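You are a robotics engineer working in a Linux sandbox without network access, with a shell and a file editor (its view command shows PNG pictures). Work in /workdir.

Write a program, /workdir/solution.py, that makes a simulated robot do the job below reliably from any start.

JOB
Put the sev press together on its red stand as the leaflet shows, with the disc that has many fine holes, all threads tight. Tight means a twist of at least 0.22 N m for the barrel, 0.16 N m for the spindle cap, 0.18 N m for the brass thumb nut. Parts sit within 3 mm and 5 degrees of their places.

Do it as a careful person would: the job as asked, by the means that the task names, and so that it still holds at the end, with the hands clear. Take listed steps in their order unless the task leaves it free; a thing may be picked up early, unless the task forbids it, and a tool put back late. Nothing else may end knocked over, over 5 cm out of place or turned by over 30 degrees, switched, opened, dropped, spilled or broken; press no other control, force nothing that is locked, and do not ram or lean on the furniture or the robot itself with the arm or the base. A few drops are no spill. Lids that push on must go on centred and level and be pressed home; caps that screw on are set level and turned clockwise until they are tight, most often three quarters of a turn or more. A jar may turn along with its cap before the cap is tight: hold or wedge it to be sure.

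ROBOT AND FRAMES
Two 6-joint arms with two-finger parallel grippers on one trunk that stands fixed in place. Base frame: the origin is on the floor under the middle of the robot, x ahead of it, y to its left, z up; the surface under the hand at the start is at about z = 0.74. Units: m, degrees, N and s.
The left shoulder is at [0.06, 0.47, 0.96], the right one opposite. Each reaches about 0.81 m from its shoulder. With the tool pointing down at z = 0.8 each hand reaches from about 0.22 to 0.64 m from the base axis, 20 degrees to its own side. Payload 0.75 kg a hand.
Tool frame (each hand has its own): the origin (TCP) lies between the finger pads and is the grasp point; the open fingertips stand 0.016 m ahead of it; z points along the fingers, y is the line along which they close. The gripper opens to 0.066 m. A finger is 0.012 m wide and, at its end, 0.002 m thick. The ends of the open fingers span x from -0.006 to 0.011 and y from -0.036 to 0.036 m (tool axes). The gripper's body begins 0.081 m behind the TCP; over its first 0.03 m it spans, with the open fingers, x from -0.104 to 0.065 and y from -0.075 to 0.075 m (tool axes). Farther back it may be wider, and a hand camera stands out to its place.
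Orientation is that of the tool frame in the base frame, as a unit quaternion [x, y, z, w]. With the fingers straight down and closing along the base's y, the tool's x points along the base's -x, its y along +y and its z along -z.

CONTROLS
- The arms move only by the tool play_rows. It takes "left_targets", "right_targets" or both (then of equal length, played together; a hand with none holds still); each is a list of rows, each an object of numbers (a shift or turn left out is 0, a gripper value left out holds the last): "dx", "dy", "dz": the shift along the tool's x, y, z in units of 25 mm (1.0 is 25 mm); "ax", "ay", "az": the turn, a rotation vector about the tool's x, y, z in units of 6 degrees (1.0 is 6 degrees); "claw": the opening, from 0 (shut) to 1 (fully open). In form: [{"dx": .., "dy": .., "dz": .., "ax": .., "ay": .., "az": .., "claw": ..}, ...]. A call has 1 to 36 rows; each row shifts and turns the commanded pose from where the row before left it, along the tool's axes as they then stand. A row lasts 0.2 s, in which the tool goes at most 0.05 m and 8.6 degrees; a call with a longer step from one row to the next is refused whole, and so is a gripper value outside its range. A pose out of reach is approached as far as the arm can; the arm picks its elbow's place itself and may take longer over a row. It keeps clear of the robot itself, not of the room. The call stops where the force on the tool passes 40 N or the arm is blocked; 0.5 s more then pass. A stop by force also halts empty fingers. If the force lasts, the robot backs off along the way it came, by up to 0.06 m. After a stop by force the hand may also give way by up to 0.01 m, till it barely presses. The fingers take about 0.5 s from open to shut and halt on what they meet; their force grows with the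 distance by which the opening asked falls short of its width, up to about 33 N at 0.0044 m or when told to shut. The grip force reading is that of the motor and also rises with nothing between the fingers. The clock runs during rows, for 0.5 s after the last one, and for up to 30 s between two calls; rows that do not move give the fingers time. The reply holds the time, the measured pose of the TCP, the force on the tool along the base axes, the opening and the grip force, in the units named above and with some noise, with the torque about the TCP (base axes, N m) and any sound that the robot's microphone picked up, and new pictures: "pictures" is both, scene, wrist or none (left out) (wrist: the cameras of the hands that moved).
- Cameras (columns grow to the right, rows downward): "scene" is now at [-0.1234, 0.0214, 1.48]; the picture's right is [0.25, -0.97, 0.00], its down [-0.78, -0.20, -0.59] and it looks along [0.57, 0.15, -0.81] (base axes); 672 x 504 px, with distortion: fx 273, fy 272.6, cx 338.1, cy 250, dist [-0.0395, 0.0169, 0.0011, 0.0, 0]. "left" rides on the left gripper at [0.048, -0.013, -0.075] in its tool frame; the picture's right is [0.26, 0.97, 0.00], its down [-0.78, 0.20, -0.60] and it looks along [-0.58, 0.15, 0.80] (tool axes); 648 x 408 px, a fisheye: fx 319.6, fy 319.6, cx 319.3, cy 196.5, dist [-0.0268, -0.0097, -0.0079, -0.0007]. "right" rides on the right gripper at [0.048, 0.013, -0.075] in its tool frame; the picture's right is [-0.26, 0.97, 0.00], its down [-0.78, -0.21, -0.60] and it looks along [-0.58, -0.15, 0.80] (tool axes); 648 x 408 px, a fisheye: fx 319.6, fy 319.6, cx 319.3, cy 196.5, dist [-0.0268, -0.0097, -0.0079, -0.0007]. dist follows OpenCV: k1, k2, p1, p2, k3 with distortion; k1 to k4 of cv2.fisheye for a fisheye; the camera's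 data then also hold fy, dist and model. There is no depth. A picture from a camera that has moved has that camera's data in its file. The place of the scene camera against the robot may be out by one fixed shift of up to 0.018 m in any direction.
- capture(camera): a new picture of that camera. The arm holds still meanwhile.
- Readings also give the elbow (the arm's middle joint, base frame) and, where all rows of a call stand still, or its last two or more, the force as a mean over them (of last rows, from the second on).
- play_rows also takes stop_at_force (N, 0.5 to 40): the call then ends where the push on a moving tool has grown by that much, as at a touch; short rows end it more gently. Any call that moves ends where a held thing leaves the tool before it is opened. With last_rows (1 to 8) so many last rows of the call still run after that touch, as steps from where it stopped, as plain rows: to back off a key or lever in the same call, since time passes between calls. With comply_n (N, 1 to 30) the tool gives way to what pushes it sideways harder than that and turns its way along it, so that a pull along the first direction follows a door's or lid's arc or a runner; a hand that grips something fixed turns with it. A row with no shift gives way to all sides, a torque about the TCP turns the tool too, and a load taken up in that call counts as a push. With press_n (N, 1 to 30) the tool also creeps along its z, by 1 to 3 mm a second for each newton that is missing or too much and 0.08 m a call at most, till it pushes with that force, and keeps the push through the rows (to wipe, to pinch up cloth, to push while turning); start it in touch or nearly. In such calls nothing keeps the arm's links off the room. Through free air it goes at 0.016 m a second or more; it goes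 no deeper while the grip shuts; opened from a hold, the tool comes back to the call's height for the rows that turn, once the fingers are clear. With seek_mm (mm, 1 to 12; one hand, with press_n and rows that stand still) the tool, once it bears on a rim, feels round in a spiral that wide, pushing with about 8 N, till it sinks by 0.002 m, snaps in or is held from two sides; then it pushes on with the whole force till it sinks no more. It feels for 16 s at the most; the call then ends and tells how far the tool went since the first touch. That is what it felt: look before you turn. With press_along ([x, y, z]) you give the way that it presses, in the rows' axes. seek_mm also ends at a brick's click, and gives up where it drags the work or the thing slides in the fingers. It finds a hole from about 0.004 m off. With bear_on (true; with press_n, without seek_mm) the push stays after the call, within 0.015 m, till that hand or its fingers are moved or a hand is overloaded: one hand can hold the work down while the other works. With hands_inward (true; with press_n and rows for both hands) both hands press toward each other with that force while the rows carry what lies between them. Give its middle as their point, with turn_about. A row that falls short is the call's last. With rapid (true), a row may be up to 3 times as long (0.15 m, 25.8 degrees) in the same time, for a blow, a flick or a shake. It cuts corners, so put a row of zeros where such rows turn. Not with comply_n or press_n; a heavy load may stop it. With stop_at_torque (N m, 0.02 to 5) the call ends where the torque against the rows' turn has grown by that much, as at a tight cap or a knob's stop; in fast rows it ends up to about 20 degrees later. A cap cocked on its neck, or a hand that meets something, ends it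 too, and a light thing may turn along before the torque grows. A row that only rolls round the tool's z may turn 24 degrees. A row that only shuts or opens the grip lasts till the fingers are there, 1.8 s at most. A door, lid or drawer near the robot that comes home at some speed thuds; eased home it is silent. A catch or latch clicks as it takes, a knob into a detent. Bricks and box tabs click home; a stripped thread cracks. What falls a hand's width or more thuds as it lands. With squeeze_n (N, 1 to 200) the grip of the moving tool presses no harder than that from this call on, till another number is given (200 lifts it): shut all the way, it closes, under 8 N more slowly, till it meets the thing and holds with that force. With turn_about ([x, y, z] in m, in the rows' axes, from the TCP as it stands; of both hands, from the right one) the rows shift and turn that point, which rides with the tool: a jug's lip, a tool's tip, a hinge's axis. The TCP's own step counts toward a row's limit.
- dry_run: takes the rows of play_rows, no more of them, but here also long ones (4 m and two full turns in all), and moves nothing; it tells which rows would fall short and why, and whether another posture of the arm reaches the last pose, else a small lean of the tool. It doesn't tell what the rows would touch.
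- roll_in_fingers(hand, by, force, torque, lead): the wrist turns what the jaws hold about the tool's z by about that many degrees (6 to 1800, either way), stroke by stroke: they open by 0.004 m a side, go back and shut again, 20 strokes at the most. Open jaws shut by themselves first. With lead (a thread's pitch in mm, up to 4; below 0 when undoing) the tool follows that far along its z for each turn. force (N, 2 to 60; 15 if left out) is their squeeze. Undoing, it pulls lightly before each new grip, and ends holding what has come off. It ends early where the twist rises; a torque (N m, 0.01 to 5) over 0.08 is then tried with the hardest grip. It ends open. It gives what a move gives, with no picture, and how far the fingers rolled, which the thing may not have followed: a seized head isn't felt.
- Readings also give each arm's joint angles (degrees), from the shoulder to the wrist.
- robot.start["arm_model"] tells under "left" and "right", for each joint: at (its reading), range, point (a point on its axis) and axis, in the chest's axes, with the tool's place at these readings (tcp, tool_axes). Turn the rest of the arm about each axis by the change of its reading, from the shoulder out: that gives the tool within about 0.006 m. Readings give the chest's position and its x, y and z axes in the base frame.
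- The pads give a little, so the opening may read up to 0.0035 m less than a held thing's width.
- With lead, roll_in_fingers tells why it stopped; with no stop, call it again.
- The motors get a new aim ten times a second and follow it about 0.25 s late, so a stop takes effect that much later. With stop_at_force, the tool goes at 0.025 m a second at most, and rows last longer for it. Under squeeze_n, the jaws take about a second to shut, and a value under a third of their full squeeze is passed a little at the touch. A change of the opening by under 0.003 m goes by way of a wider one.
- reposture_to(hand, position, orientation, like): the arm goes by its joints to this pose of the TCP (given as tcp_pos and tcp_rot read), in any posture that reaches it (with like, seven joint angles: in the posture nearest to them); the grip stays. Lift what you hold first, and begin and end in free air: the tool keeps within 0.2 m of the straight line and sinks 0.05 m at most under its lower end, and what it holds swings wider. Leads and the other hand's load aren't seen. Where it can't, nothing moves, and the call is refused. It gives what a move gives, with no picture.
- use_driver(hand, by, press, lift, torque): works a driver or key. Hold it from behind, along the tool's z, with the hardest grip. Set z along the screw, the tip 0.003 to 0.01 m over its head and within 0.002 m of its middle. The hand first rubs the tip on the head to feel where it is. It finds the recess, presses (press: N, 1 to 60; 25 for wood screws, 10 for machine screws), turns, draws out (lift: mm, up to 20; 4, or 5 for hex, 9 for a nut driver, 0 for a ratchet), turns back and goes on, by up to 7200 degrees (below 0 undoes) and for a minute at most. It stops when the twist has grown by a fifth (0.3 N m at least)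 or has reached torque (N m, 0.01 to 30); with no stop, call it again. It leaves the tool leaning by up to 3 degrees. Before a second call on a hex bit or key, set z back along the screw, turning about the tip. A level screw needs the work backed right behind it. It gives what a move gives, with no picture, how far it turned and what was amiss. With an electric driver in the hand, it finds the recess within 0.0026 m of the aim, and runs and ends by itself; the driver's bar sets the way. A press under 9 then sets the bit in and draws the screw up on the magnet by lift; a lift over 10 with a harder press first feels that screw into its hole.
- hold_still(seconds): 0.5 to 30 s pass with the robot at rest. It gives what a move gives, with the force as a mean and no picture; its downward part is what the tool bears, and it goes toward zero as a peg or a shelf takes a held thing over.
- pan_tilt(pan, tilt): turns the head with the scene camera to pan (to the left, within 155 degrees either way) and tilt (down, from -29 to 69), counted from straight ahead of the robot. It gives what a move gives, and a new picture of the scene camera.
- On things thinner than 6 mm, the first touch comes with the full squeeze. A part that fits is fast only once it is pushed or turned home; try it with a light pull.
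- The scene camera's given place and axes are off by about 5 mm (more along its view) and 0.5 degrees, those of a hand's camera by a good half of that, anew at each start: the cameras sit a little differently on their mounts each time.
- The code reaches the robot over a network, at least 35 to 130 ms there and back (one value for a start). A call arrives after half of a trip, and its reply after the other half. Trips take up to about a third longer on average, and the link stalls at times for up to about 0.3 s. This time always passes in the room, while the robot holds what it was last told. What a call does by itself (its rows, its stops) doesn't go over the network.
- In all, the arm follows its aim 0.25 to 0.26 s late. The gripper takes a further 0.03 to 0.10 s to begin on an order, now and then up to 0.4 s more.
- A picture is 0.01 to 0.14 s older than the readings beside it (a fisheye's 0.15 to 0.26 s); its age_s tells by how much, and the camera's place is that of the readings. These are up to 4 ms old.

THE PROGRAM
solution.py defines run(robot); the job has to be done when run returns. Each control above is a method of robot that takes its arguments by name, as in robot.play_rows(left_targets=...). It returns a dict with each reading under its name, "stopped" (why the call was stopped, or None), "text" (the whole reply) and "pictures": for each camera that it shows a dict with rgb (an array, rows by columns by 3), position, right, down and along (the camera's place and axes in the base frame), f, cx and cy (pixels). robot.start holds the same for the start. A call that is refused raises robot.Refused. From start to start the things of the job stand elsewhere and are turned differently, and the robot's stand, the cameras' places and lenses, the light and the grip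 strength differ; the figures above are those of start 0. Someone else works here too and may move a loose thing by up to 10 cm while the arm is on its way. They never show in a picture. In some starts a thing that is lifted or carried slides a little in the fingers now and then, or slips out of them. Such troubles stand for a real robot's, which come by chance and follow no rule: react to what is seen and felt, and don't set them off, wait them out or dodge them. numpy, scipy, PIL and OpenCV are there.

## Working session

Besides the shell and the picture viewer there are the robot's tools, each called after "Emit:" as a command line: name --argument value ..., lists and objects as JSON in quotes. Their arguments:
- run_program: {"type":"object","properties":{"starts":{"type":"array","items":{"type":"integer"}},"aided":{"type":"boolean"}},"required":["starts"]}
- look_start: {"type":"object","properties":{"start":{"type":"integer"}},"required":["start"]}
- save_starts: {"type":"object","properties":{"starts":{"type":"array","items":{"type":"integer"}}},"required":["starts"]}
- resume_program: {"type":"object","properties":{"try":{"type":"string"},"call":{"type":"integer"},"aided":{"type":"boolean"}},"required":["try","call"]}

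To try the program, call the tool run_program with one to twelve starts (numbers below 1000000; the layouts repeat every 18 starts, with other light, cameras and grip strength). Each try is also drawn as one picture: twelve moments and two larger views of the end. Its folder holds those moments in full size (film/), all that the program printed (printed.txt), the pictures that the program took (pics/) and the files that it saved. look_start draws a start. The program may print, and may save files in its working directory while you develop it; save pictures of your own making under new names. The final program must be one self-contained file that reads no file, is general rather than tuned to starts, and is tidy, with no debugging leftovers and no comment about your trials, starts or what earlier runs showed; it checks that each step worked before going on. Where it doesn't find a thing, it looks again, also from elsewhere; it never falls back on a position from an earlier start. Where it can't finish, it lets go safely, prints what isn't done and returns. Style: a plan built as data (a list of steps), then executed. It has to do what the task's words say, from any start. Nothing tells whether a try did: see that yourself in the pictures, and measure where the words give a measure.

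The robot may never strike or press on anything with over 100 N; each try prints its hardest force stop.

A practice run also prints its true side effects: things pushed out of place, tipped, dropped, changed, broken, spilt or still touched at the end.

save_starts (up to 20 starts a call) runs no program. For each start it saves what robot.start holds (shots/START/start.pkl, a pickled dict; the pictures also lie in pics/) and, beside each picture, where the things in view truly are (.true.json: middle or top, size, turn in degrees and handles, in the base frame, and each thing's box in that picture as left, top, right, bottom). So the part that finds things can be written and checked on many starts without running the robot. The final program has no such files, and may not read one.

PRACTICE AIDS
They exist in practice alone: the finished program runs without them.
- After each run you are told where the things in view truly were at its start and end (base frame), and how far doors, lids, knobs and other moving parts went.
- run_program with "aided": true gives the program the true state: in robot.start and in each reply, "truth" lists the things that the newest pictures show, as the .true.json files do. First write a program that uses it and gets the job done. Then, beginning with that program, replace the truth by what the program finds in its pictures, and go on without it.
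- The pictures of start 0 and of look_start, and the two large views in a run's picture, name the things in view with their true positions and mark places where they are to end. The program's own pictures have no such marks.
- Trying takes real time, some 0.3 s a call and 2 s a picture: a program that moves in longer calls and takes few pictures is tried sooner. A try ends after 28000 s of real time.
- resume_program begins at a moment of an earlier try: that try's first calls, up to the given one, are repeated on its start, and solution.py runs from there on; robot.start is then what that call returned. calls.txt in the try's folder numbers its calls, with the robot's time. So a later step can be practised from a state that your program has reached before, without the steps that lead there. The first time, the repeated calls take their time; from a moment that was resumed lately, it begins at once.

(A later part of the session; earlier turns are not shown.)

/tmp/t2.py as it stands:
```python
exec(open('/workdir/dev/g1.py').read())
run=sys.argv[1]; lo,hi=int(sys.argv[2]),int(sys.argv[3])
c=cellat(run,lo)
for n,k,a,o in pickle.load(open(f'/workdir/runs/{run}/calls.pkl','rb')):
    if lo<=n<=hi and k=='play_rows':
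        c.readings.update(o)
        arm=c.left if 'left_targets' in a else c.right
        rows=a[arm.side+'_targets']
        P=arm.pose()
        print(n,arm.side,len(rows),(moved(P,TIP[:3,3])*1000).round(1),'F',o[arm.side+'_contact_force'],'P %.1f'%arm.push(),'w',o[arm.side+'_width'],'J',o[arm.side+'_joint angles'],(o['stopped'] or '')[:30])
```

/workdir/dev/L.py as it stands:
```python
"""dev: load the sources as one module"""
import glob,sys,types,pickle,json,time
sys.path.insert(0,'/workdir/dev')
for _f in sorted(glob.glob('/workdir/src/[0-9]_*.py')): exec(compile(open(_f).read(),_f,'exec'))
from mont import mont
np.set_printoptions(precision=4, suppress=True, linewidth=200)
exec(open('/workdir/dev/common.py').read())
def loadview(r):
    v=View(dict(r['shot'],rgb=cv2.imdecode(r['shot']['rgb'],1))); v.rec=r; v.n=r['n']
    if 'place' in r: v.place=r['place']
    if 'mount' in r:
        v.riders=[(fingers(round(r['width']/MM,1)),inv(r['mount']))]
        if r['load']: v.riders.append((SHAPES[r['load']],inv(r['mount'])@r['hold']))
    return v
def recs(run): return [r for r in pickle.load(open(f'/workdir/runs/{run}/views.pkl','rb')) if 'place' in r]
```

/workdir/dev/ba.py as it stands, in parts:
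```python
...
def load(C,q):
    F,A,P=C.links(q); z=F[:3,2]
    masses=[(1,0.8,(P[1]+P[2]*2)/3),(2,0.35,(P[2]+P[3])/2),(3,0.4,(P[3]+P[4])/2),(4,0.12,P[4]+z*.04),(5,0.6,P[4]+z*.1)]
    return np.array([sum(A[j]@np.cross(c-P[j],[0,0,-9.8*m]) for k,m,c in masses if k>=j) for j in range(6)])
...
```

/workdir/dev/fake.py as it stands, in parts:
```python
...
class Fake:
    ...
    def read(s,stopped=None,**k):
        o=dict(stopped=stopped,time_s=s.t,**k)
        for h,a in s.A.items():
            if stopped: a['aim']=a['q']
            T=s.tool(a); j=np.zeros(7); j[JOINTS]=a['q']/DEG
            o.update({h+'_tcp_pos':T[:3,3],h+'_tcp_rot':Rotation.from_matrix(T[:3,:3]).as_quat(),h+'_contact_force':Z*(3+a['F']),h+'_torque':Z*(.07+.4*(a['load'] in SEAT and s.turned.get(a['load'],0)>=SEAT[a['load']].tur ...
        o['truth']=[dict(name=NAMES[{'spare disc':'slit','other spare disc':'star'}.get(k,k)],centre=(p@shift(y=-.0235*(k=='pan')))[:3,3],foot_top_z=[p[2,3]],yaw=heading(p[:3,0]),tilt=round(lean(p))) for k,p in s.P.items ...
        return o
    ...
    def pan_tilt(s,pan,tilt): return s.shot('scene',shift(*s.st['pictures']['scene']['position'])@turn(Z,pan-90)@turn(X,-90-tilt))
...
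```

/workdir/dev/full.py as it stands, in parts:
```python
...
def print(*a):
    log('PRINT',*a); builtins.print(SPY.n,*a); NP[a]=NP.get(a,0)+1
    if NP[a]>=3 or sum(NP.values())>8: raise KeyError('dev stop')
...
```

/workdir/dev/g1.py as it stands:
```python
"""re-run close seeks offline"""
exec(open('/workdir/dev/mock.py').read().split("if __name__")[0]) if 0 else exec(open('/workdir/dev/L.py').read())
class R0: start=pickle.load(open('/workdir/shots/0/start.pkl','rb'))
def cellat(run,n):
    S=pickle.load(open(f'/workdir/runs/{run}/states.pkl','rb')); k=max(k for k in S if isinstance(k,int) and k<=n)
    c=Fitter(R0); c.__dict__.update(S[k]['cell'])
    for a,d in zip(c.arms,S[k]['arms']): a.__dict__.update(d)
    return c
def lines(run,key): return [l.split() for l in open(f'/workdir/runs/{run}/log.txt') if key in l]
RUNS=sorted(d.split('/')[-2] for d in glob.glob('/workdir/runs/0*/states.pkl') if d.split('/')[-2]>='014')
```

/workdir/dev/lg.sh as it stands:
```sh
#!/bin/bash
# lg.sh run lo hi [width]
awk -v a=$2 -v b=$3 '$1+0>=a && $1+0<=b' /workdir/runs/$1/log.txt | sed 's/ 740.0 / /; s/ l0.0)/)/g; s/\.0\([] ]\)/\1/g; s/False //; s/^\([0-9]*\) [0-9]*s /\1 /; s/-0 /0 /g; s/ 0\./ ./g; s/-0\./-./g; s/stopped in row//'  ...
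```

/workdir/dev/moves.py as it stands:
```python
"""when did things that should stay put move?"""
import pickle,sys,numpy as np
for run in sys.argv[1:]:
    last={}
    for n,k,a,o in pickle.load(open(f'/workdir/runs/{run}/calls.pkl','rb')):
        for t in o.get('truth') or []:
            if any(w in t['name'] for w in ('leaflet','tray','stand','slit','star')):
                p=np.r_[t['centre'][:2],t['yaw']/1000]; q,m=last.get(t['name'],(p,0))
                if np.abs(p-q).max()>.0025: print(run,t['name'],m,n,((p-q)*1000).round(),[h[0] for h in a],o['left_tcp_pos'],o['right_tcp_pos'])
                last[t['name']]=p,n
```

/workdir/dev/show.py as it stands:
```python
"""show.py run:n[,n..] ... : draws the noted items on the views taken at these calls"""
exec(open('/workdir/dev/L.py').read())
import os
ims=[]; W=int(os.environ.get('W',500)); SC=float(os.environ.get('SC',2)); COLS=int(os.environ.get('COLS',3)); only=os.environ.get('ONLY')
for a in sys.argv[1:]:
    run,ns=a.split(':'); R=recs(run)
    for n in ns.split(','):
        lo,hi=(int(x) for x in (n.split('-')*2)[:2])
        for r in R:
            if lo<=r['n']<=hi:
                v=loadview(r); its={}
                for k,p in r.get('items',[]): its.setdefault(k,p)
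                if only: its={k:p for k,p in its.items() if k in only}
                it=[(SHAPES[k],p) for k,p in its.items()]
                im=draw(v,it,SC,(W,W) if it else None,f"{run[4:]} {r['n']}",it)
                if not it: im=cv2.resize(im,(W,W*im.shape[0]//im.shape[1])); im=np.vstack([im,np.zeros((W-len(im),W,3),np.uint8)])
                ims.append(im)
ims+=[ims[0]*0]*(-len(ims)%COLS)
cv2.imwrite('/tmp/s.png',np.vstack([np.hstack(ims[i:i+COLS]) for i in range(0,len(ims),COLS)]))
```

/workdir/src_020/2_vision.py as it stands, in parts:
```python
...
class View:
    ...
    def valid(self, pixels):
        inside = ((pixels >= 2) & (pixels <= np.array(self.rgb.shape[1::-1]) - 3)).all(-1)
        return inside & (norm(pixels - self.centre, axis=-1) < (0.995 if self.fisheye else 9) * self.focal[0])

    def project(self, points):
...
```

Emit:
run_program --starts '[54,55,64,71,75,84,85]' --aided true

```text
start 54: the program ran to its end; ended at 1792 s after 914 calls; force stops 0; side effects: none; picture: runs/021_start54/film.png
truly, at the start (base frame, m): press stand middle [0.491, 0.263, 0.776], turned 169.0 degrees; catch pan middle [0.52, 0.485, 0.755], turned 6.0 degrees; six-sided ring middle [0.319, 0.238, 0.748], turned 112.0 degrees; fine-holed disc middle [0.391, 0.524, 0.759], turned -94.0 degrees; piston middle [0.302, -0.107, 0.756], turned 86.0 degrees; cross handle middle [0.308, 0.043, 0.747], turned -91.0 degrees; barrel middle [0.513, 0.067, 0.788], turned 91.0 degrees; spindle cap middle [0.591, -0.06, 0.784], turned -177.0 degrees; brass thumb nut middle [0.431, -0.043, 0.753], turned -105.0 degrees; grey tray middle [0.439, 0.025, 0.748], turned -90.0 degrees; slit disc middle [0.386, 0.446, 0.759], turned -94.0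 degrees; green tray middle [0.463, 0.519, 0.749], turned -94.0 degrees; leaflet middle [0.721, 0.28, 0.873], turned -96.0 degrees
truly, at the end (base frame, m): press stand middle [0.491, 0.263, 0.776], turned 169.0 degrees; catch pan middle [0.496, 0.286, 0.759], turned 168.0 degrees; six-sided ring middle [0.492, 0.262, 0.814], turned 169.0 degrees; cross handle middle [0.492, 0.262, 0.963], turned -61.0 degrees; barrel middle [0.492, 0.262, 0.856], turned -166.0 degrees; spindle cap middle [0.492, 0.262, 0.932], turned 26.0 degrees; brass thumb nut middle [0.492, 0.262, 0.976], turned 48.0 degrees; star disc middle [0.396, 0.602, 0.759], turned -94.0 degrees; slit disc middle [0.386, 0.446, 0.759], turned -94.0 degrees; green tray middle [0.463, 0.519, 0.749], turned -94.0 degrees; folded yellow t-shirt middle [0.483, -0.459, 0.77], turned -89.0 degrees; folded yellow t-shirt middle [0.487, -0.455, 0.75], turned -91.0 degrees
78 Trouble: the pan slipped out of the fingers; trying again.
433 Trouble: the cap slid far in the fingers; trying again.
911 The sev press is put together.

start 55: the program ran to its end; ended at 392 s after 168 calls; force stops 0; side effects: press pan is still touched; picture: runs/021_start55/film.png
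truly, at the start (base frame, m): press stand middle [0.341, 0.071, 0.776], turned -61.0 degrees; catch pan middle [0.436, 0.344, 0.755], turned 2.0 degrees; six-sided ring middle [0.367, -0.094, 0.752], turned 12.0 degrees; fine-holed disc middle [0.32, 0.31, 0.759], turned -88.0 degrees; piston middle [0.498, -0.323, 0.756], turned 160.0 degrees; cross handle middle [0.354, -0.185, 0.751], turned 9.0 degrees; barrel middle [0.377, -0.351, 0.784], turned -34.0 degrees; spindle cap middle [0.563, -0.226, 0.784], turned -120.0 degrees; brass thumb nut middle [0.362, -0.26, 0.753], turned 77.0 degrees; grey tray middle [0.389, -0.175, 0.748], turned -90.0 degrees; slit disc middle [0.323, 0.232, 0.759], turned -88.0 degrees; leaflet middle [0.636, 0.064, 0.873], turned -94.0 degrees; green tray middle [0.392, 0.312, 0.749], turned -88.0 degrees; folded yellow t-shirt middle [0.433, -0.659, 0.77], turned -89.0 degrees; folded yellow t-shirt middle [0.437, -0.655, 0.75], turned -91.0 degrees
truly, at the end (base frame, m): press stand middle [0.341, 0.071, 0.776], turned -61.0 degrees; catch pan middle [0.219, 0.008, 0.807], turned -61.0 degrees; six-sided ring middle [0.367, -0.094, 0.752], turned 12.0 degrees; fine-holed disc middle [0.32, 0.31, 0.759], turned -88.0 degrees; piston middle [0.498, -0.323, 0.756], turned 160.0 degrees; cross handle middle [0.354, -0.185, 0.751], turned 9.0 degrees; barrel middle [0.377, -0.351, 0.784], turned -34.0 degrees; spindle cap middle [0.563, -0.226, 0.784], turned -120.0 degrees; brass thumb nut middle [0.362, -0.26, 0.753], turned 77.0 degrees; grey tray middle [0.389, -0.175, 0.748], turned -90.0 degrees; folded yellow t-shirt middle [0.433, -0.659, 0.77], turned -89.0 degrees; slit disc middle [0.323, 0.232, 0.759], turned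 -88.0 degrees; folded yellow t-shirt middle [0.437, -0.655, 0.75], turned -91.0 degrees; green tray middle [0.392, 0.312, 0.749], turned -88.0 degrees; star disc middle [0.318, 0.388, 0.759], turned -88.0 degrees; leaflet middle [0.636, 0.064, 0.873], turned -94.0 degrees
88 Trouble: the pan has slid in the fingers; trying again.
128 Trouble: the pan has slid in the fingers; trying again.
168 Trouble: the pan has slid in the fingers; trying again.
arry_out
    print(f"Trouble: {trouble}; trying again.")
    ~~~~~^^^^^^^^^^^^^^^^^^^^^^^^^^^^^^^^^^^^^^
  File "solution.py", line 2142, in print
    if NP[a]>=3 or sum(NP.values())>8: raise KeyError('dev stop')
                                       ^^^^^^^^^^^^^^^^^^^^^^^^^^
KeyError: 'dev stop'

start 64: the program ran to its end; ended at 2088 s after 1049 calls; force stops 0; side effects: none; picture: runs/021_start64/film.png
truly, at the start (base frame, m): press stand middle [0.442, 0.197, 0.776], turned 86.0 degrees; catch pan middle [0.492, 0.459, 0.755], turned -3.0 degrees; six-sided ring middle [0.302, 0.225, 0.748], turned 88.0 degrees; fine-holed disc middle [0.374, 0.435, 0.759], turned -93.0 degrees; piston middle [0.592, -0.109, 0.756], turned 22.0 degrees; cross handle middle [0.55, 0.07, 0.755], turned -103.0 degrees; barrel middle [0.491, -0.241, 0.784], turned -12.0 degrees; spindle cap middle [0.514, -0.049, 0.788], turned 96.0 degrees; brass thumb nut middle [0.393, -0.127, 0.753], turned -104.0 degrees; grey tray middle [0.439, -0.075, 0.748], turned -90.0 degrees; slit disc middle [0.369, 0.357, 0.759], turned -93.0 degrees; green tray middle [0.445, 0.431, 0.749], turned -93.0 degrees
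truly, at the end (base frame, m): press stand middle [0.443, 0.197, 0.776], turned 85.0 degrees; catch pan middle [0.466, 0.195, 0.759], turned 85.0 degrees; six-sided ring middle [0.443, 0.196, 0.814], turned 87.0 degrees; cross handle middle [0.442, 0.196, 0.963], turned -55.0 degrees; barrel middle [0.443, 0.196, 0.856], turned 132.0 degrees; spindle cap middle [0.443, 0.196, 0.932], turned -142.0 degrees; brass thumb nut middle [0.443, 0.196, 0.976], turned -16.0 degrees; star disc middle [0.378, 0.513, 0.759], turned -93.0 degrees; folded yellow t-shirt middle [0.483, -0.559, 0.77], turned -89.0 degrees; folded yellow t-shirt middle [0.487, -0.555, 0.75], turned -91.0 degrees; green tray middle [0.445, 0.431, 0.749], turned -93.0 degrees; slit disc middle [0.369, 0.357, 0.759], turned -93.0 degrees
88 Trouble: the fingers missed the pan; trying again.
639 Trouble: the handle sits askew in the fingers; trying again.
640 Trouble: the handle slipped out of the fingers; trying again.
658 Trouble: the handle is no longer where it was; trying again.
689 Trouble: the handle sits askew in the fingers; trying again.
1046 The sev press is put together.

start 71: the program ran to its end; ended at 1877 s after 949 calls; force stops 0; side effects: none; picture: runs/021_start71/film.png
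truly, at the start (base frame, m): press stand middle [0.444, 0.196, 0.776], turned 92.0 degrees; catch pan middle [0.496, 0.431, 0.755], turned 178.0 degrees; six-sided ring middle [0.439, 0.0, 0.752], turned -90.0 degrees; fine-holed disc middle [0.389, 0.436, 0.759], turned -94.0 degrees; piston middle [0.469, 0.074, 0.756], turned -4.0 degrees; cross handle middle [0.34, -0.214, 0.75], turned -12.0 degrees; barrel middle [0.627, -0.129, 0.784], turned -168.0 degrees; spindle cap middle [0.509, -0.255, 0.784], turned -4.0 degrees; brass thumb nut middle [0.352, -0.08, 0.753], turned -61.0 degrees; grey tray middle [0.439, -0.075, 0.748], turned -90.0 degrees; slit disc middle [0.384, 0.358, 0.759], turned -94.0 degrees
truly, at the end (base frame, m): press stand middle [0.444, 0.197, 0.776], turned 92.0 degrees; catch pan middle [0.469, 0.198, 0.759], turned 92.0 degrees; six-sided ring middle [0.444, 0.197, 0.814], turned -25.0 degrees; cross handle middle [0.444, 0.197, 0.963], turned 1.0 degrees; barrel middle [0.444, 0.197, 0.856], turned -112.0 degrees; spindle cap middle [0.444, 0.197, 0.932], turned -6.0 degrees; brass thumb nut middle [0.444, 0.197, 0.976], turned 86.0 degrees; star disc middle [0.395, 0.514, 0.759], turned -94.0 degrees; folded yellow t-shirt middle [0.483, -0.559, 0.77], turned -89.0 degrees; folded yellow t-shirt middle [0.487, -0.555, 0.75], turned -91.0 degrees; green tray middle [0.461, 0.43, 0.749], turned -94.0 degrees; slit disc middle [0.384, 0.358, 0.759], turned -94.0 degrees
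119 Trouble: the ring is no longer where it was; trying again.
946 The sev press is put together.

start 75: the program ran to its end; ended at 1979 s after 1060 calls; force stops 0; side effects: none; picture: runs/021_start75/film.png
truly, at the start (base frame, m): press stand middle [0.474, 0.069, 0.776], turned -131.0 degrees; catch pan middle [0.498, 0.362, 0.755], turned 37.0 degrees; six-sided ring middle [0.326, 0.102, 0.748], turned -83.0 degrees; fine-holed disc middle [0.376, 0.313, 0.759], turned -89.0 degrees; piston middle [0.619, -0.248, 0.756], turned 150.0 degrees; cross handle middle [0.402, -0.25, 0.751], turned -25.0 degrees; barrel middle [0.514, -0.11, 0.788], turned -90.0 degrees; spindle cap middle [0.352, -0.359, 0.784], turned -53.0 degrees; brass thumb nut middle [0.296, -0.009, 0.749], turned 144.0 degrees; slit disc middle [0.377, 0.235, 0.759], turned -89.0 degrees; green tray middle [0.448, 0.314, 0.749], turned -89.0 degrees; grey tray middle [0.439, -0.175, 0.748], turned -90.0 degrees; star disc middle [0.375, 0.391, 0.759], turned -89.0 degrees
truly, at the end (base frame, m): press stand middle [0.47, 0.071, 0.776], turned -140.0 degrees; catch pan middle [0.454, 0.089, 0.759], turned -140.0 degrees; six-sided ring middle [0.47, 0.071, 0.814], turned -77.0 degrees; cross handle middle [0.47, 0.071, 0.963], turned 2.0 degrees; barrel middle [0.47, 0.071, 0.856], turned 2.0 degrees; spindle cap middle [0.47, 0.071, 0.932], turned -7.0 degrees; brass thumb nut middle [0.47, 0.071, 0.976], turned -135.0 degrees; folded yellow t-shirt middle [0.483, -0.659, 0.77], turned -89.0 degrees; star disc middle [0.375, 0.391, 0.759], turned -89.0 degrees; folded yellow t-shirt middle [0.487, -0.655, 0.75], turned -91.0 degrees; green tray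 middle [0.448, 0.314, 0.749], turned -89.0 degrees; slit disc middle [0.377, 0.235, 0.759], turned -89.0 degrees
1057 The sev press is put together.

start 84: the program ran to its end; ended at 2258 s after 1181 calls; force stops 0; side effects: none; picture: runs/021_start84/film.png
truly, at the start (base frame, m): press stand middle [0.428, 0.06, 0.776], turned -93.0 degrees; catch pan middle [0.444, 0.298, 0.755], turned 90.0 degrees; six-sided ring middle [0.288, 0.077, 0.748], turned -165.0 degrees; fine-holed disc middle [0.305, 0.288, 0.759], turned -74.0 degrees; piston middle [0.421, -0.353, 0.756], turned -132.0 degrees; cross handle middle [0.293, -0.296, 0.756], turned 66.0 degrees; barrel middle [0.448, -0.102, 0.788], turned -18.0 degrees; spindle cap middle [0.433, -0.197, 0.788], turned -166.0 degrees; brass thumb nut middle [0.372, -0.067, 0.753], turned -2.0 degrees; slit disc middle [0.326, 0.212, 0.759], turned -74.0 degrees; green tray middle [0.374, 0.307, 0.749], turned -74.0 degrees; grey tray middle [0.389, -0.175, 0.748], turned -90.0 degrees; star disc middle [0.283, 0.363, 0.759], turned -74.0 degrees; leaflet middle [0.673, 0.054, 0.873], turned -102.0 degrees
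truly, at the end (base frame, m): press stand middle [0.429, 0.059, 0.776], turned -94.0 degrees; catch pan middle [0.404, 0.06, 0.759], turned -93.0 degrees; six-sided ring middle [0.429, 0.059, 0.814], turned -152.0 degrees; cross handle middle [0.428, 0.059, 0.963], turned 106.0 degrees; barrel middle [0.429, 0.059, 0.856], turned 167.0 degrees; spindle cap middle [0.429, 0.059, 0.932], turned 16.0 degrees; brass thumb nut middle [0.429, 0.059, 0.976], turned 1.0 degrees; folded yellow t-shirt middle [0.434, -0.659, 0.77], turned -89.0 degrees; folded yellow t-shirt middle [0.437, -0.655, 0.75], turned -91.0 degrees; star disc middle [0.283, 0.363, 0.759], turned -74.0 degrees; green tray middle [0.374, 0.307, 0.749], turned -74.0 degrees; slit disc middle [0.326, 0.212, 0.759], turned -74.0 degrees; blue basket middle [0.664, -0.688, 0.757], turned 0.0 degrees
85 Trouble: the pan slipped out of the fingers; trying again.
426 Trouble: the left arm was stopped on its way: stopped in row 10 (left hand): the held thing left the tool; the commanded pose is now the measured one; trying again.
452 Trouble: the piston slipped out of the fingers; trying again.
697 Trouble: the handle slipped out of the fingers; trying again.
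817 Trouble: the nut slipped out of the fingers; trying again.
849 Trouble: the nut sits askew in the fingers; trying again.
1178 The sev press is put together.

start 85: the program ran to its end; ended at 2135 s after 1048 calls; force stops 1, the hardest at 40 N; side effects: none; picture: runs/021_start85/film.png
truly, at the start (base frame, m): press stand middle [0.373, 0.169, 0.776], turned 17.0 degrees; catch pan middle [0.489, 0.467, 0.755], turned 6.0 degrees; six-sided ring middle [0.439, 0.0, 0.752], turned -90.0 degrees; fine-holed disc middle [0.376, 0.425, 0.759], turned -84.0 degrees; piston middle [0.403, -0.156, 0.76], turned 155.0 degrees; cross handle middle [0.309, -0.075, 0.747], turned 85.0 degrees; barrel middle [0.438, -0.245, 0.784], turned -65.0 degrees; spindle cap middle [0.625, -0.13, 0.784], turned -96.0 degrees; brass thumb nut middle [0.507, 0.102, 0.749], turned 167.0 degrees; grey tray middle [0.439, -0.075, 0.748], turned -90.0 degrees; slit disc middle [0.384, 0.347, 0.759], turned -84.0 degrees; leaflet middle [0.704, 0.149, 0.873], turned -95.0 degrees; folded yellow t-shirt middle [0.483, -0.559, 0.77], turned -89.0 degrees; green tray middle [0.448, 0.432, 0.749], turned -84.0 degrees; folded yellow t-shirt middle [0.487, -0.555, 0.75], turned -91.0 degrees
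truly, at the end (base frame, m): press stand middle [0.364, 0.184, 0.776], turned 15.0 degrees; catch pan middle [0.371, 0.163, 0.759], turned 15.0 degrees; six-sided ring middle [0.364, 0.184, 0.814], turned -102.0 degrees; cross handle middle [0.364, 0.185, 0.963], turned -22.0 degrees; barrel middle [0.364, 0.184, 0.856], turned 11.0 degrees; spindle cap middle [0.364, 0.184, 0.932], turned -16.0 degrees; brass thumb nut middle [0.364, 0.184, 0.976], turned -172.0 degrees; star disc middle [0.368, 0.502, 0.759], turned -84.0 degrees; folded yellow t-shirt middle [0.483, -0.559, 0.77], turned -89.0 degrees; folded yellow t-shirt middle [0.487, -0.555, 0.75], turned -91.0 degrees; green tray middle [0.447, 0.432, 0.749], turned -84.0 degrees; slit disc middle [0.384, 0.347, 0.759], turned -84.0 degrees
75 Trouble: the pan is no longer where it was; trying again.
143 Trouble: the pan doesn't sit right; trying again.
1045 The sev press is put together.
```

```bash
cd /workdir && export OPENBLAS_NUM_THREADS=1; dev/lg.sh 021_start55 66 92 150; python3 /tmp/t2.py 021_start55 83 90; python3 dev/moves.py 021_start75 021_start85 021_start64 021_start84 021_start54 021_start71; grep -h "stopped:" runs/021_start85/log.txt | grep -v torque | cut -c1-150; for s in 54 64 71 75 84 85; do grep -h "SQUARED" runs/021_start$s/log.txt | cut -c1-250; done; W=440 SC=1 COLS=4 python3 dev/show.py 021_start55:83-90
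```

```text
66 press 2 .75/432 [0.3 0 0 | 0 0 -.1] true (341 71 y-61.0)
70 seek pan 2 1 .70/82 (-216.1 227.5 3.9 y61.8) true (-213.7 226.1 4 y63 t0)
70 PICK left pan tilt (0, 0) eff .16 open 32 (434.8 366 743.8 y-.0)
72 confirm pan .70 [0.1 -1.3 -.9 | 0 0 1.2]
74 confirm pan .71 [0.1 .2 0 | 0 0 .2]
80 advance left .9 [0.5 -.1 .9 | .2 .1 -.2] P 4.4 
83 inhand pan [-.1 -.1 1.4 | 0 .5 -.3] .62 (-217.7 224.9 31.6 y63.5 l0.8) true (-216 224 32 y63 t1) w .0174
85 inhand pan [0 0 2.7 | 0 1.6 .3] .55 (0 -103.7 79.3 y-1.1 l0.7) true (0.3 -104.5 77 y-1 t1) w .0174
85 press 1 .86/31 [-.1 0 0 | 0 0 0] true (341 71 y-61.0)
86   + left hand out of reach, approached as far as the arm can row 2 (row 2: the arm would meet the robot's body; short by .006 m and 0 degrees)
87 inhand pan [7.7 0 13.9 | 0 14.2 .1] .48 (0.4 -110.5 59.2 y-.9 l14.7) true (1.1 -107.2 42 y-1 t16) w .0174
87 press 1 .79/83 [-.3 -.2 0 | 0 0 -0] true (341 71 y-61.0)
88 PRINT Trouble: the pan has slid in the fingers; trying again.
88 LAY left pan (445.9 309 744 y-152.5)
91 inhand pan [1.1 .2 5.2 | 0 2.8 -0] .53 (-162.6 204.9 24.7 y-90.5 l2.7) true (-163 203.6 25 y-91 t3) w .0173
84 left 26 [184.3 -12.  836.2] F [-5.8, 19.7, 2.6] P 6.4 w 0.0174 J [74.0, 35.2, 0.0, 77.8, 1.5, 67.5, 100.9] 
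86 left 10 [185.1 -12.7 830.4] F [0.8, -4.7, 12.8] P 12.0 w 0.0174 J [74.1, 35.6, 0.0, 78.2, 1.3, 66.3, 101.3] 
88 left 1 [185.9 -11.2 835.4] F [-2.0, 3.0, -8.0] P -7.4 w 0.0173 J [73.8, 35.6, 0.0, 77.1, 1.6, 68.3, 100.9] 
89 left 36 [406.9 361.5 813.3] F [14.2, -2.9, -5.3] P -7.9 w 0.0173 J [7.1, 12.5, 0.0, 124.4, 29.4, 37.1, -77.4] 
90 left 5 [408.6 367.6 784. ] F [-0.1, 0.6, 4.9] P 4.9 w 0.0173 J [7.1, 16.9, 0.0, 125.2, 30.0, 31.8, -78.3] 
021_start85 press stand 132 133 [-7. 14. -1.] ['l'] [0.3779, 0.1426, 0.8113] [0.3278, -0.5596, 1.0016]
021_start84 grey tray 815 816 [-1. -5.  0.] ['l'] [0.3677, -0.0709, 0.7681] [0.3267, -0.5587, 0.9945]
021_start84 grey tray 846 847 [-1. -6.  0.] ['l'] [0.3712, -0.0766, 0.7676] [0.3296, -0.5581, 0.9944]
021_start71 grey tray 456 457 [-20.  62.   7.] ['r'] [0.3328, 0.5618, 0.9981] [0.4304, 0.0092, 0.8262]
125 321s   stopped: stopped in row 1 (left hand): the force on the tool passed its limit at 40 N (the readings are from after the stop); the commanded
```

View /workdir/runs/021_start55/film.png

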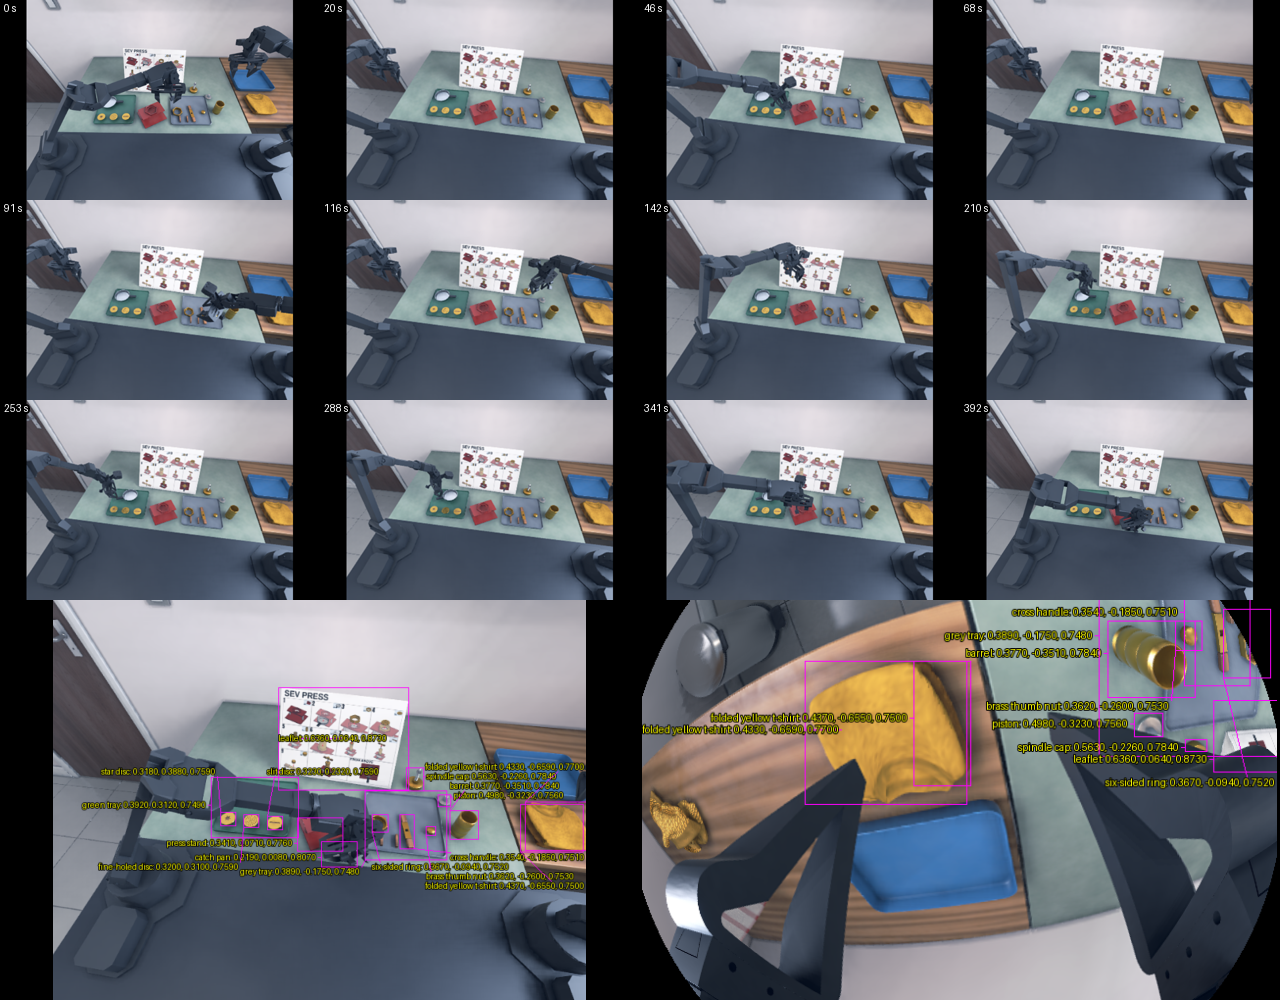

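```bash
cd /workdir && export OPENBLAS_NUM_THREADS=1; grep -h "robot's body" runs/0*/log.txt | wc -l; grep -c "robot's body" runs/0*/log.txt | grep -v ":0"; grep "^86" runs/021_start55/calls.txt | cut -c1-300; python3 - <<'E'
import pickle
for n,k,a,o in pickle.load(open('/workdir/runs/021_start55/calls.pkl','rb')):
    if n==86: print({k:v for k,v in o.items() if k in('text','stopped')})
E
cp solution.py /tmp/solution_dev.py; cat > solution.py <<'E'
import numpy as np
from scipy.spatial.transform import Rotation
def run(robot):
    P=np.array(robot.start['left_tcp_pos']); R=Rotation.from_quat(robot.start['left_tcp_rot']).as_matrix()
    def row(d): v=R.T@d/.025; return dict(dx=float(v[0]),dy=float(v[1]),dz=float(v[2]))
    for y in (0.0,0.25):
      for x in (.15,.18,.2,.21,.22,.23,.24,.25,.27):
        rows=[row(np.array([x,y,.86])-P)]+[row(np.array([0,0,-.005]))]*23
        t=robot.dry_run(left_targets=rows)['text']
        print(x,y,t[:130].replace('\n',' '))
    robot.pan_tilt(pan=0,tilt=69)
E
```

```text
17
runs/010_start16/log.txt:5
runs/018_start47/log.txt:1
runs/020_start55/log.txt:2
runs/020_start63/log.txt:5
runs/021_start55/log.txt:3
runs/021_start84/log.txt:1
86 229.2 s play_rows
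{'stopped': None, 'text': "time_s: 229.2\nleft_tcp_pos: [0.1928, -0.0089, 0.8484]\nleft_tcp_rot: [-0.24, 0.971, 0.001, -0.01]\nleft_contact_force: [0.8, -4.7, 12.8]\nleft_torque: [0.31, 0.35, -0.05]\nleft_width: 0.0174\nleft_grasp_force: 31.0\nleft_joint angles: [74.1, 35.6, 0.0, 78.2, 1.3, 66.3, 101.3]\nleft_elbow: [0.1204, 0.2534, 1.1695]\nleft hand out of reach, approached as far as the arm can: row 2 (row 2: the arm would meet the robot's body; short by 0.006 m and 0.0 degrees)\nright_tcp_pos: [0.3373, -0.5535, 1.007]\nright_tcp_rot: [0.004, 0.999, 0.037, 0.034]\nright_contact_force: [1.0, 0.4, -0.6]\nright_torque: [-0.05, 0.01, 0.0]\nright_width: 0.0659\nright_grasp_force: 0.0\nright_joint angles: [-20.4, -13.6, 0.0, 115.1, 5.4, 76.3, -21.2]\nright_elbow: [0.0484, -0.4665, 1.2676]\nleft joints allow a turn about the tool's z of: [50.0, 0.0]\nchest position: [0.0, -0.0001, 0.9599]\nchest axes: [[1.0, 0.0, 0.0], [0.0, 1.0, 0.0], [0.0, 0.0, 1.0]]\nhead pan, tilt: [8.0, 51.9]"}
```

Emit:
run_program --starts '[55]' --aided true

```text
start 55: the program ran to its end; ended at 2 s after 19 calls; force stops 0; side effects: none; picture: runs/022_start55/film.png
truly, at the start (base frame, m): press stand middle [0.341, 0.071, 0.776], turned -61.0 degrees; catch pan middle [0.436, 0.344, 0.755], turned 2.0 degrees; six-sided ring middle [0.367, -0.094, 0.752], turned 12.0 degrees; fine-holed disc middle [0.32, 0.31, 0.759], turned -88.0 degrees; piston middle [0.498, -0.323, 0.756], turned 160.0 degrees; cross handle middle [0.354, -0.185, 0.751], turned 9.0 degrees; barrel middle [0.377, -0.351, 0.784], turned -34.0 degrees; spindle cap middle [0.563, -0.226, 0.784], turned -120.0 degrees; brass thumb nut middle [0.362, -0.26, 0.753], turned 77.0 degrees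; grey tray middle [0.389, -0.175, 0.748], turned -90.0 degrees; slit disc middle [0.323, 0.232, 0.759], turned -88.0 degrees; leaflet middle [0.636, 0.064, 0.873], turned -94.0 degrees; green tray middle [0.392, 0.312, 0.749], turned -88.0 degrees; folded yellow t-shirt middle [0.433, -0.659, 0.77], turned -89.0 degrees; folded yellow t-shirt middle [0.437, -0.655, 0.75], turned -91.0 degrees
truly, at the end (base frame, m): press stand middle [0.341, 0.071, 0.776], turned -61.0 degrees; catch pan middle [0.436, 0.344, 0.755], turned 2.0 degrees; six-sided ring middle [0.367, -0.094, 0.752], turned 12.0 degrees; fine-holed disc middle [0.32, 0.31, 0.759], turned -88.0 degrees; piston middle [0.498, -0.323, 0.756], turned 160.0 degrees; cross handle middle [0.354, -0.185, 0.751], turned 9.0 degrees; barrel middle [0.377, -0.351, 0.784], turned -34.0 degrees; spindle cap middle [0.563, -0.226, 0.784], turned -120.0 degrees; brass thumb nut middle [0.362, -0.26, 0.753], turned 77.0 degrees; grey tray middle [0.389, -0.175, 0.748], turned -90.0 degrees; slit disc middle [0.323, 0.232, 0.759], turned -88.0 degrees; leaflet middle [0.636, 0.064, 0.873], turned -94.0 degrees; green tray middle [0.392, 0.312, 0.749], turned -88.0 degrees; folded yellow t-shirt middle [0.433, -0.659, 0.77], turned -89.0 degrees; folded yellow t-shirt middle [0.437, -0.655, 0.75], turned -91.0 degrees
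0.15 0.0 left hand would fall short: row 6, 7, 8, 9, 10, 11, 12, 13, 14, 15, 16, 17, 18, 19, 20, 21, 22, 23, 24 (row 6: the arm would meet 
0.18 0.0 left hand would fall short: row 6, 7, 8, 9, 10, 11, 12, 13, 14, 15, 16, 17, 18, 19, 20, 21, 22, 23, 24 (row 6: the arm would meet 
0.2 0.0 left hand would fall short: row 18, 19, 20, 21, 22, 23, 24 (row 18: the arm would meet the robot's body; short by 0.008 m and 0.0 
0.21 0.0 left hand would fall short: row 23, 24 (row 23: the arm would meet the robot's body; short by 0.004 m and 0.0 degrees; no clear po
0.22 0.0 left hand would fall short: row 23, 24 (row 23: the arm would meet the robot's body; short by 0.004 m and 0.0 degrees; no clear po
0.23 0.0 left hand would fall short: row 23, 24 (row 23: the arm would meet the robot's body; short by 0.003 m and 0.0 degrees; no clear po
0.24 0.0 every row is in reach
0.25 0.0 every row is in reach
0.27 0.0 every row is in reach
0.15 0.25 left hand would fall short: row 4, 5, 6, 7, 8, 9, 10, 11, 12, 13, 14, 15, 16, 17, 18, 19, 20, 21, 22, 23, 24 (row 4: the arm would
0.18 0.25 left hand would fall short: row 4, 5, 6, 7, 8, 9, 10, 11, 12, 13, 14, 15, 16, 17, 18, 19, 20, 21, 22, 23, 24 (row 4: the arm would
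0.2 0.25 left hand would fall short: row 17, 18, 19, 20, 21, 22, 23, 24 (row 17: the arm would meet the robot's body; short by 0.008 m and 
0.21 0.25 left hand would fall short: row 22, 23, 24 (row 22: the arm would meet the robot's body; short by 0.005 m and 0.0 degrees; no clea
0.22 0.25 left hand would fall short: row 22, 23, 24 (row 22: the arm would meet the robot's body; short by 0.005 m and 0.0 degrees; no clea
0.23 0.25 left hand would fall short: row 22, 23, 24 (row 22: the arm would meet the robot's body; short by 0.005 m and 0.0 degrees; no clea
0.24 0.25 left hand would fall short: row 24 (row 24: the arm would meet the robot's body; short by 0.003 m and 0.0 degrees; no clear postur
0.25 0.25 every row is in reach
0.27 0.25 every row is in reach
```

```bash
cd /workdir && cp /tmp/solution_dev.py solution.py; export OPENBLAS_NUM_THREADS=1; cat > /tmp/t1.py <<'E'
exec(open('/workdir/dev/g1.py').read())
ims=[]
for run,n in (('020_start54',510),('020_start54',514),('020_start54',516),('020_start55',87)):
    v=[loadview(r) for r in recs(run) if r['n']<=n][-1]
    im=cv2.imdecode(v.rec['shot']['rgb'],1)[...,::-1].copy()
    for x,z,col in ((.17,.81,(0,255,0)),(.17,.79,(255,0,255)),(.22,.74,(0,255,255)),(.25,.74,(255,255,0))):
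        for q in v.project(np.array([(x,y,z) for y in np.arange(-.7,.7,.01)])):
            if v.valid(q): cv2.circle(im,tuple(q.astype(int).tolist()),1,col,-1)
    ims.append(im)
cv2.imwrite('/tmp/s.png',np.vstack([np.hstack(ims[:2]),np.hstack(ims[2:4])]))
E
python3 /tmp/t1.py; grep -B1 "robot's body" runs/020_start63/log.txt runs/021_start84/log.txt runs/018_start47/log.txt | cut -c6-150
```

```text
020_start63/log.txt-798 1398s confirm handle 0.42 [1.3 0.1 -2.1 | 0.0 0.0 0.2]
020_start63/log.txt:799 1400s   + left hand out of reach, approached as far as the arm can row 3 (row 3: the arm would meet the robot's body; sho
020_start63/log.txt-800 1400s confirm handle 0.70 [2.7 -1.6 -4.1 | 0.0 -0.0 0.0]
020_start63/log.txt:804 1404s   + left hand out of reach, approached as far as the arm can row 2 (row 2: the arm would meet the robot's body; sho
020_start63/log.txt:805 1405s   + left hand out of reach, approached as far as the arm can row 1 (row 1: the arm would meet the robot's body; sho
020_start63/log.txt:806 1406s   + left hand out of reach, approached as far as the arm can row 1 (row 1: the arm would meet the robot's body; sho
020_start63/log.txt:807 1406s   + left hand out of reach, approached as far as the arm can row 1 (row 1: the arm would meet the robot's body; sho

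021_start84/log.txt-565 1096s advance left 2.3 [-0.2 0.4 2.3 | 0.5 -0.2 0.2] P 2.9 
021_start84/log.txt:566 1096s   + left hand out of reach, approached as far as the arm can row 1 (row 1: the arm would meet the robot's body; sho

018_start47/log.txt-743 1446s advance left 0.7 [0.5 -0.8 0.7 | -0.3 -0.0 0.1] P 5.5 (-36.3 -180.0 -1.0 y-10.0 t31)
018_start47/log.txt:745 1449s   + left hand out of reach, approached as far as the arm can row 2 (row 2: the arm would meet the robot's body; sho
```

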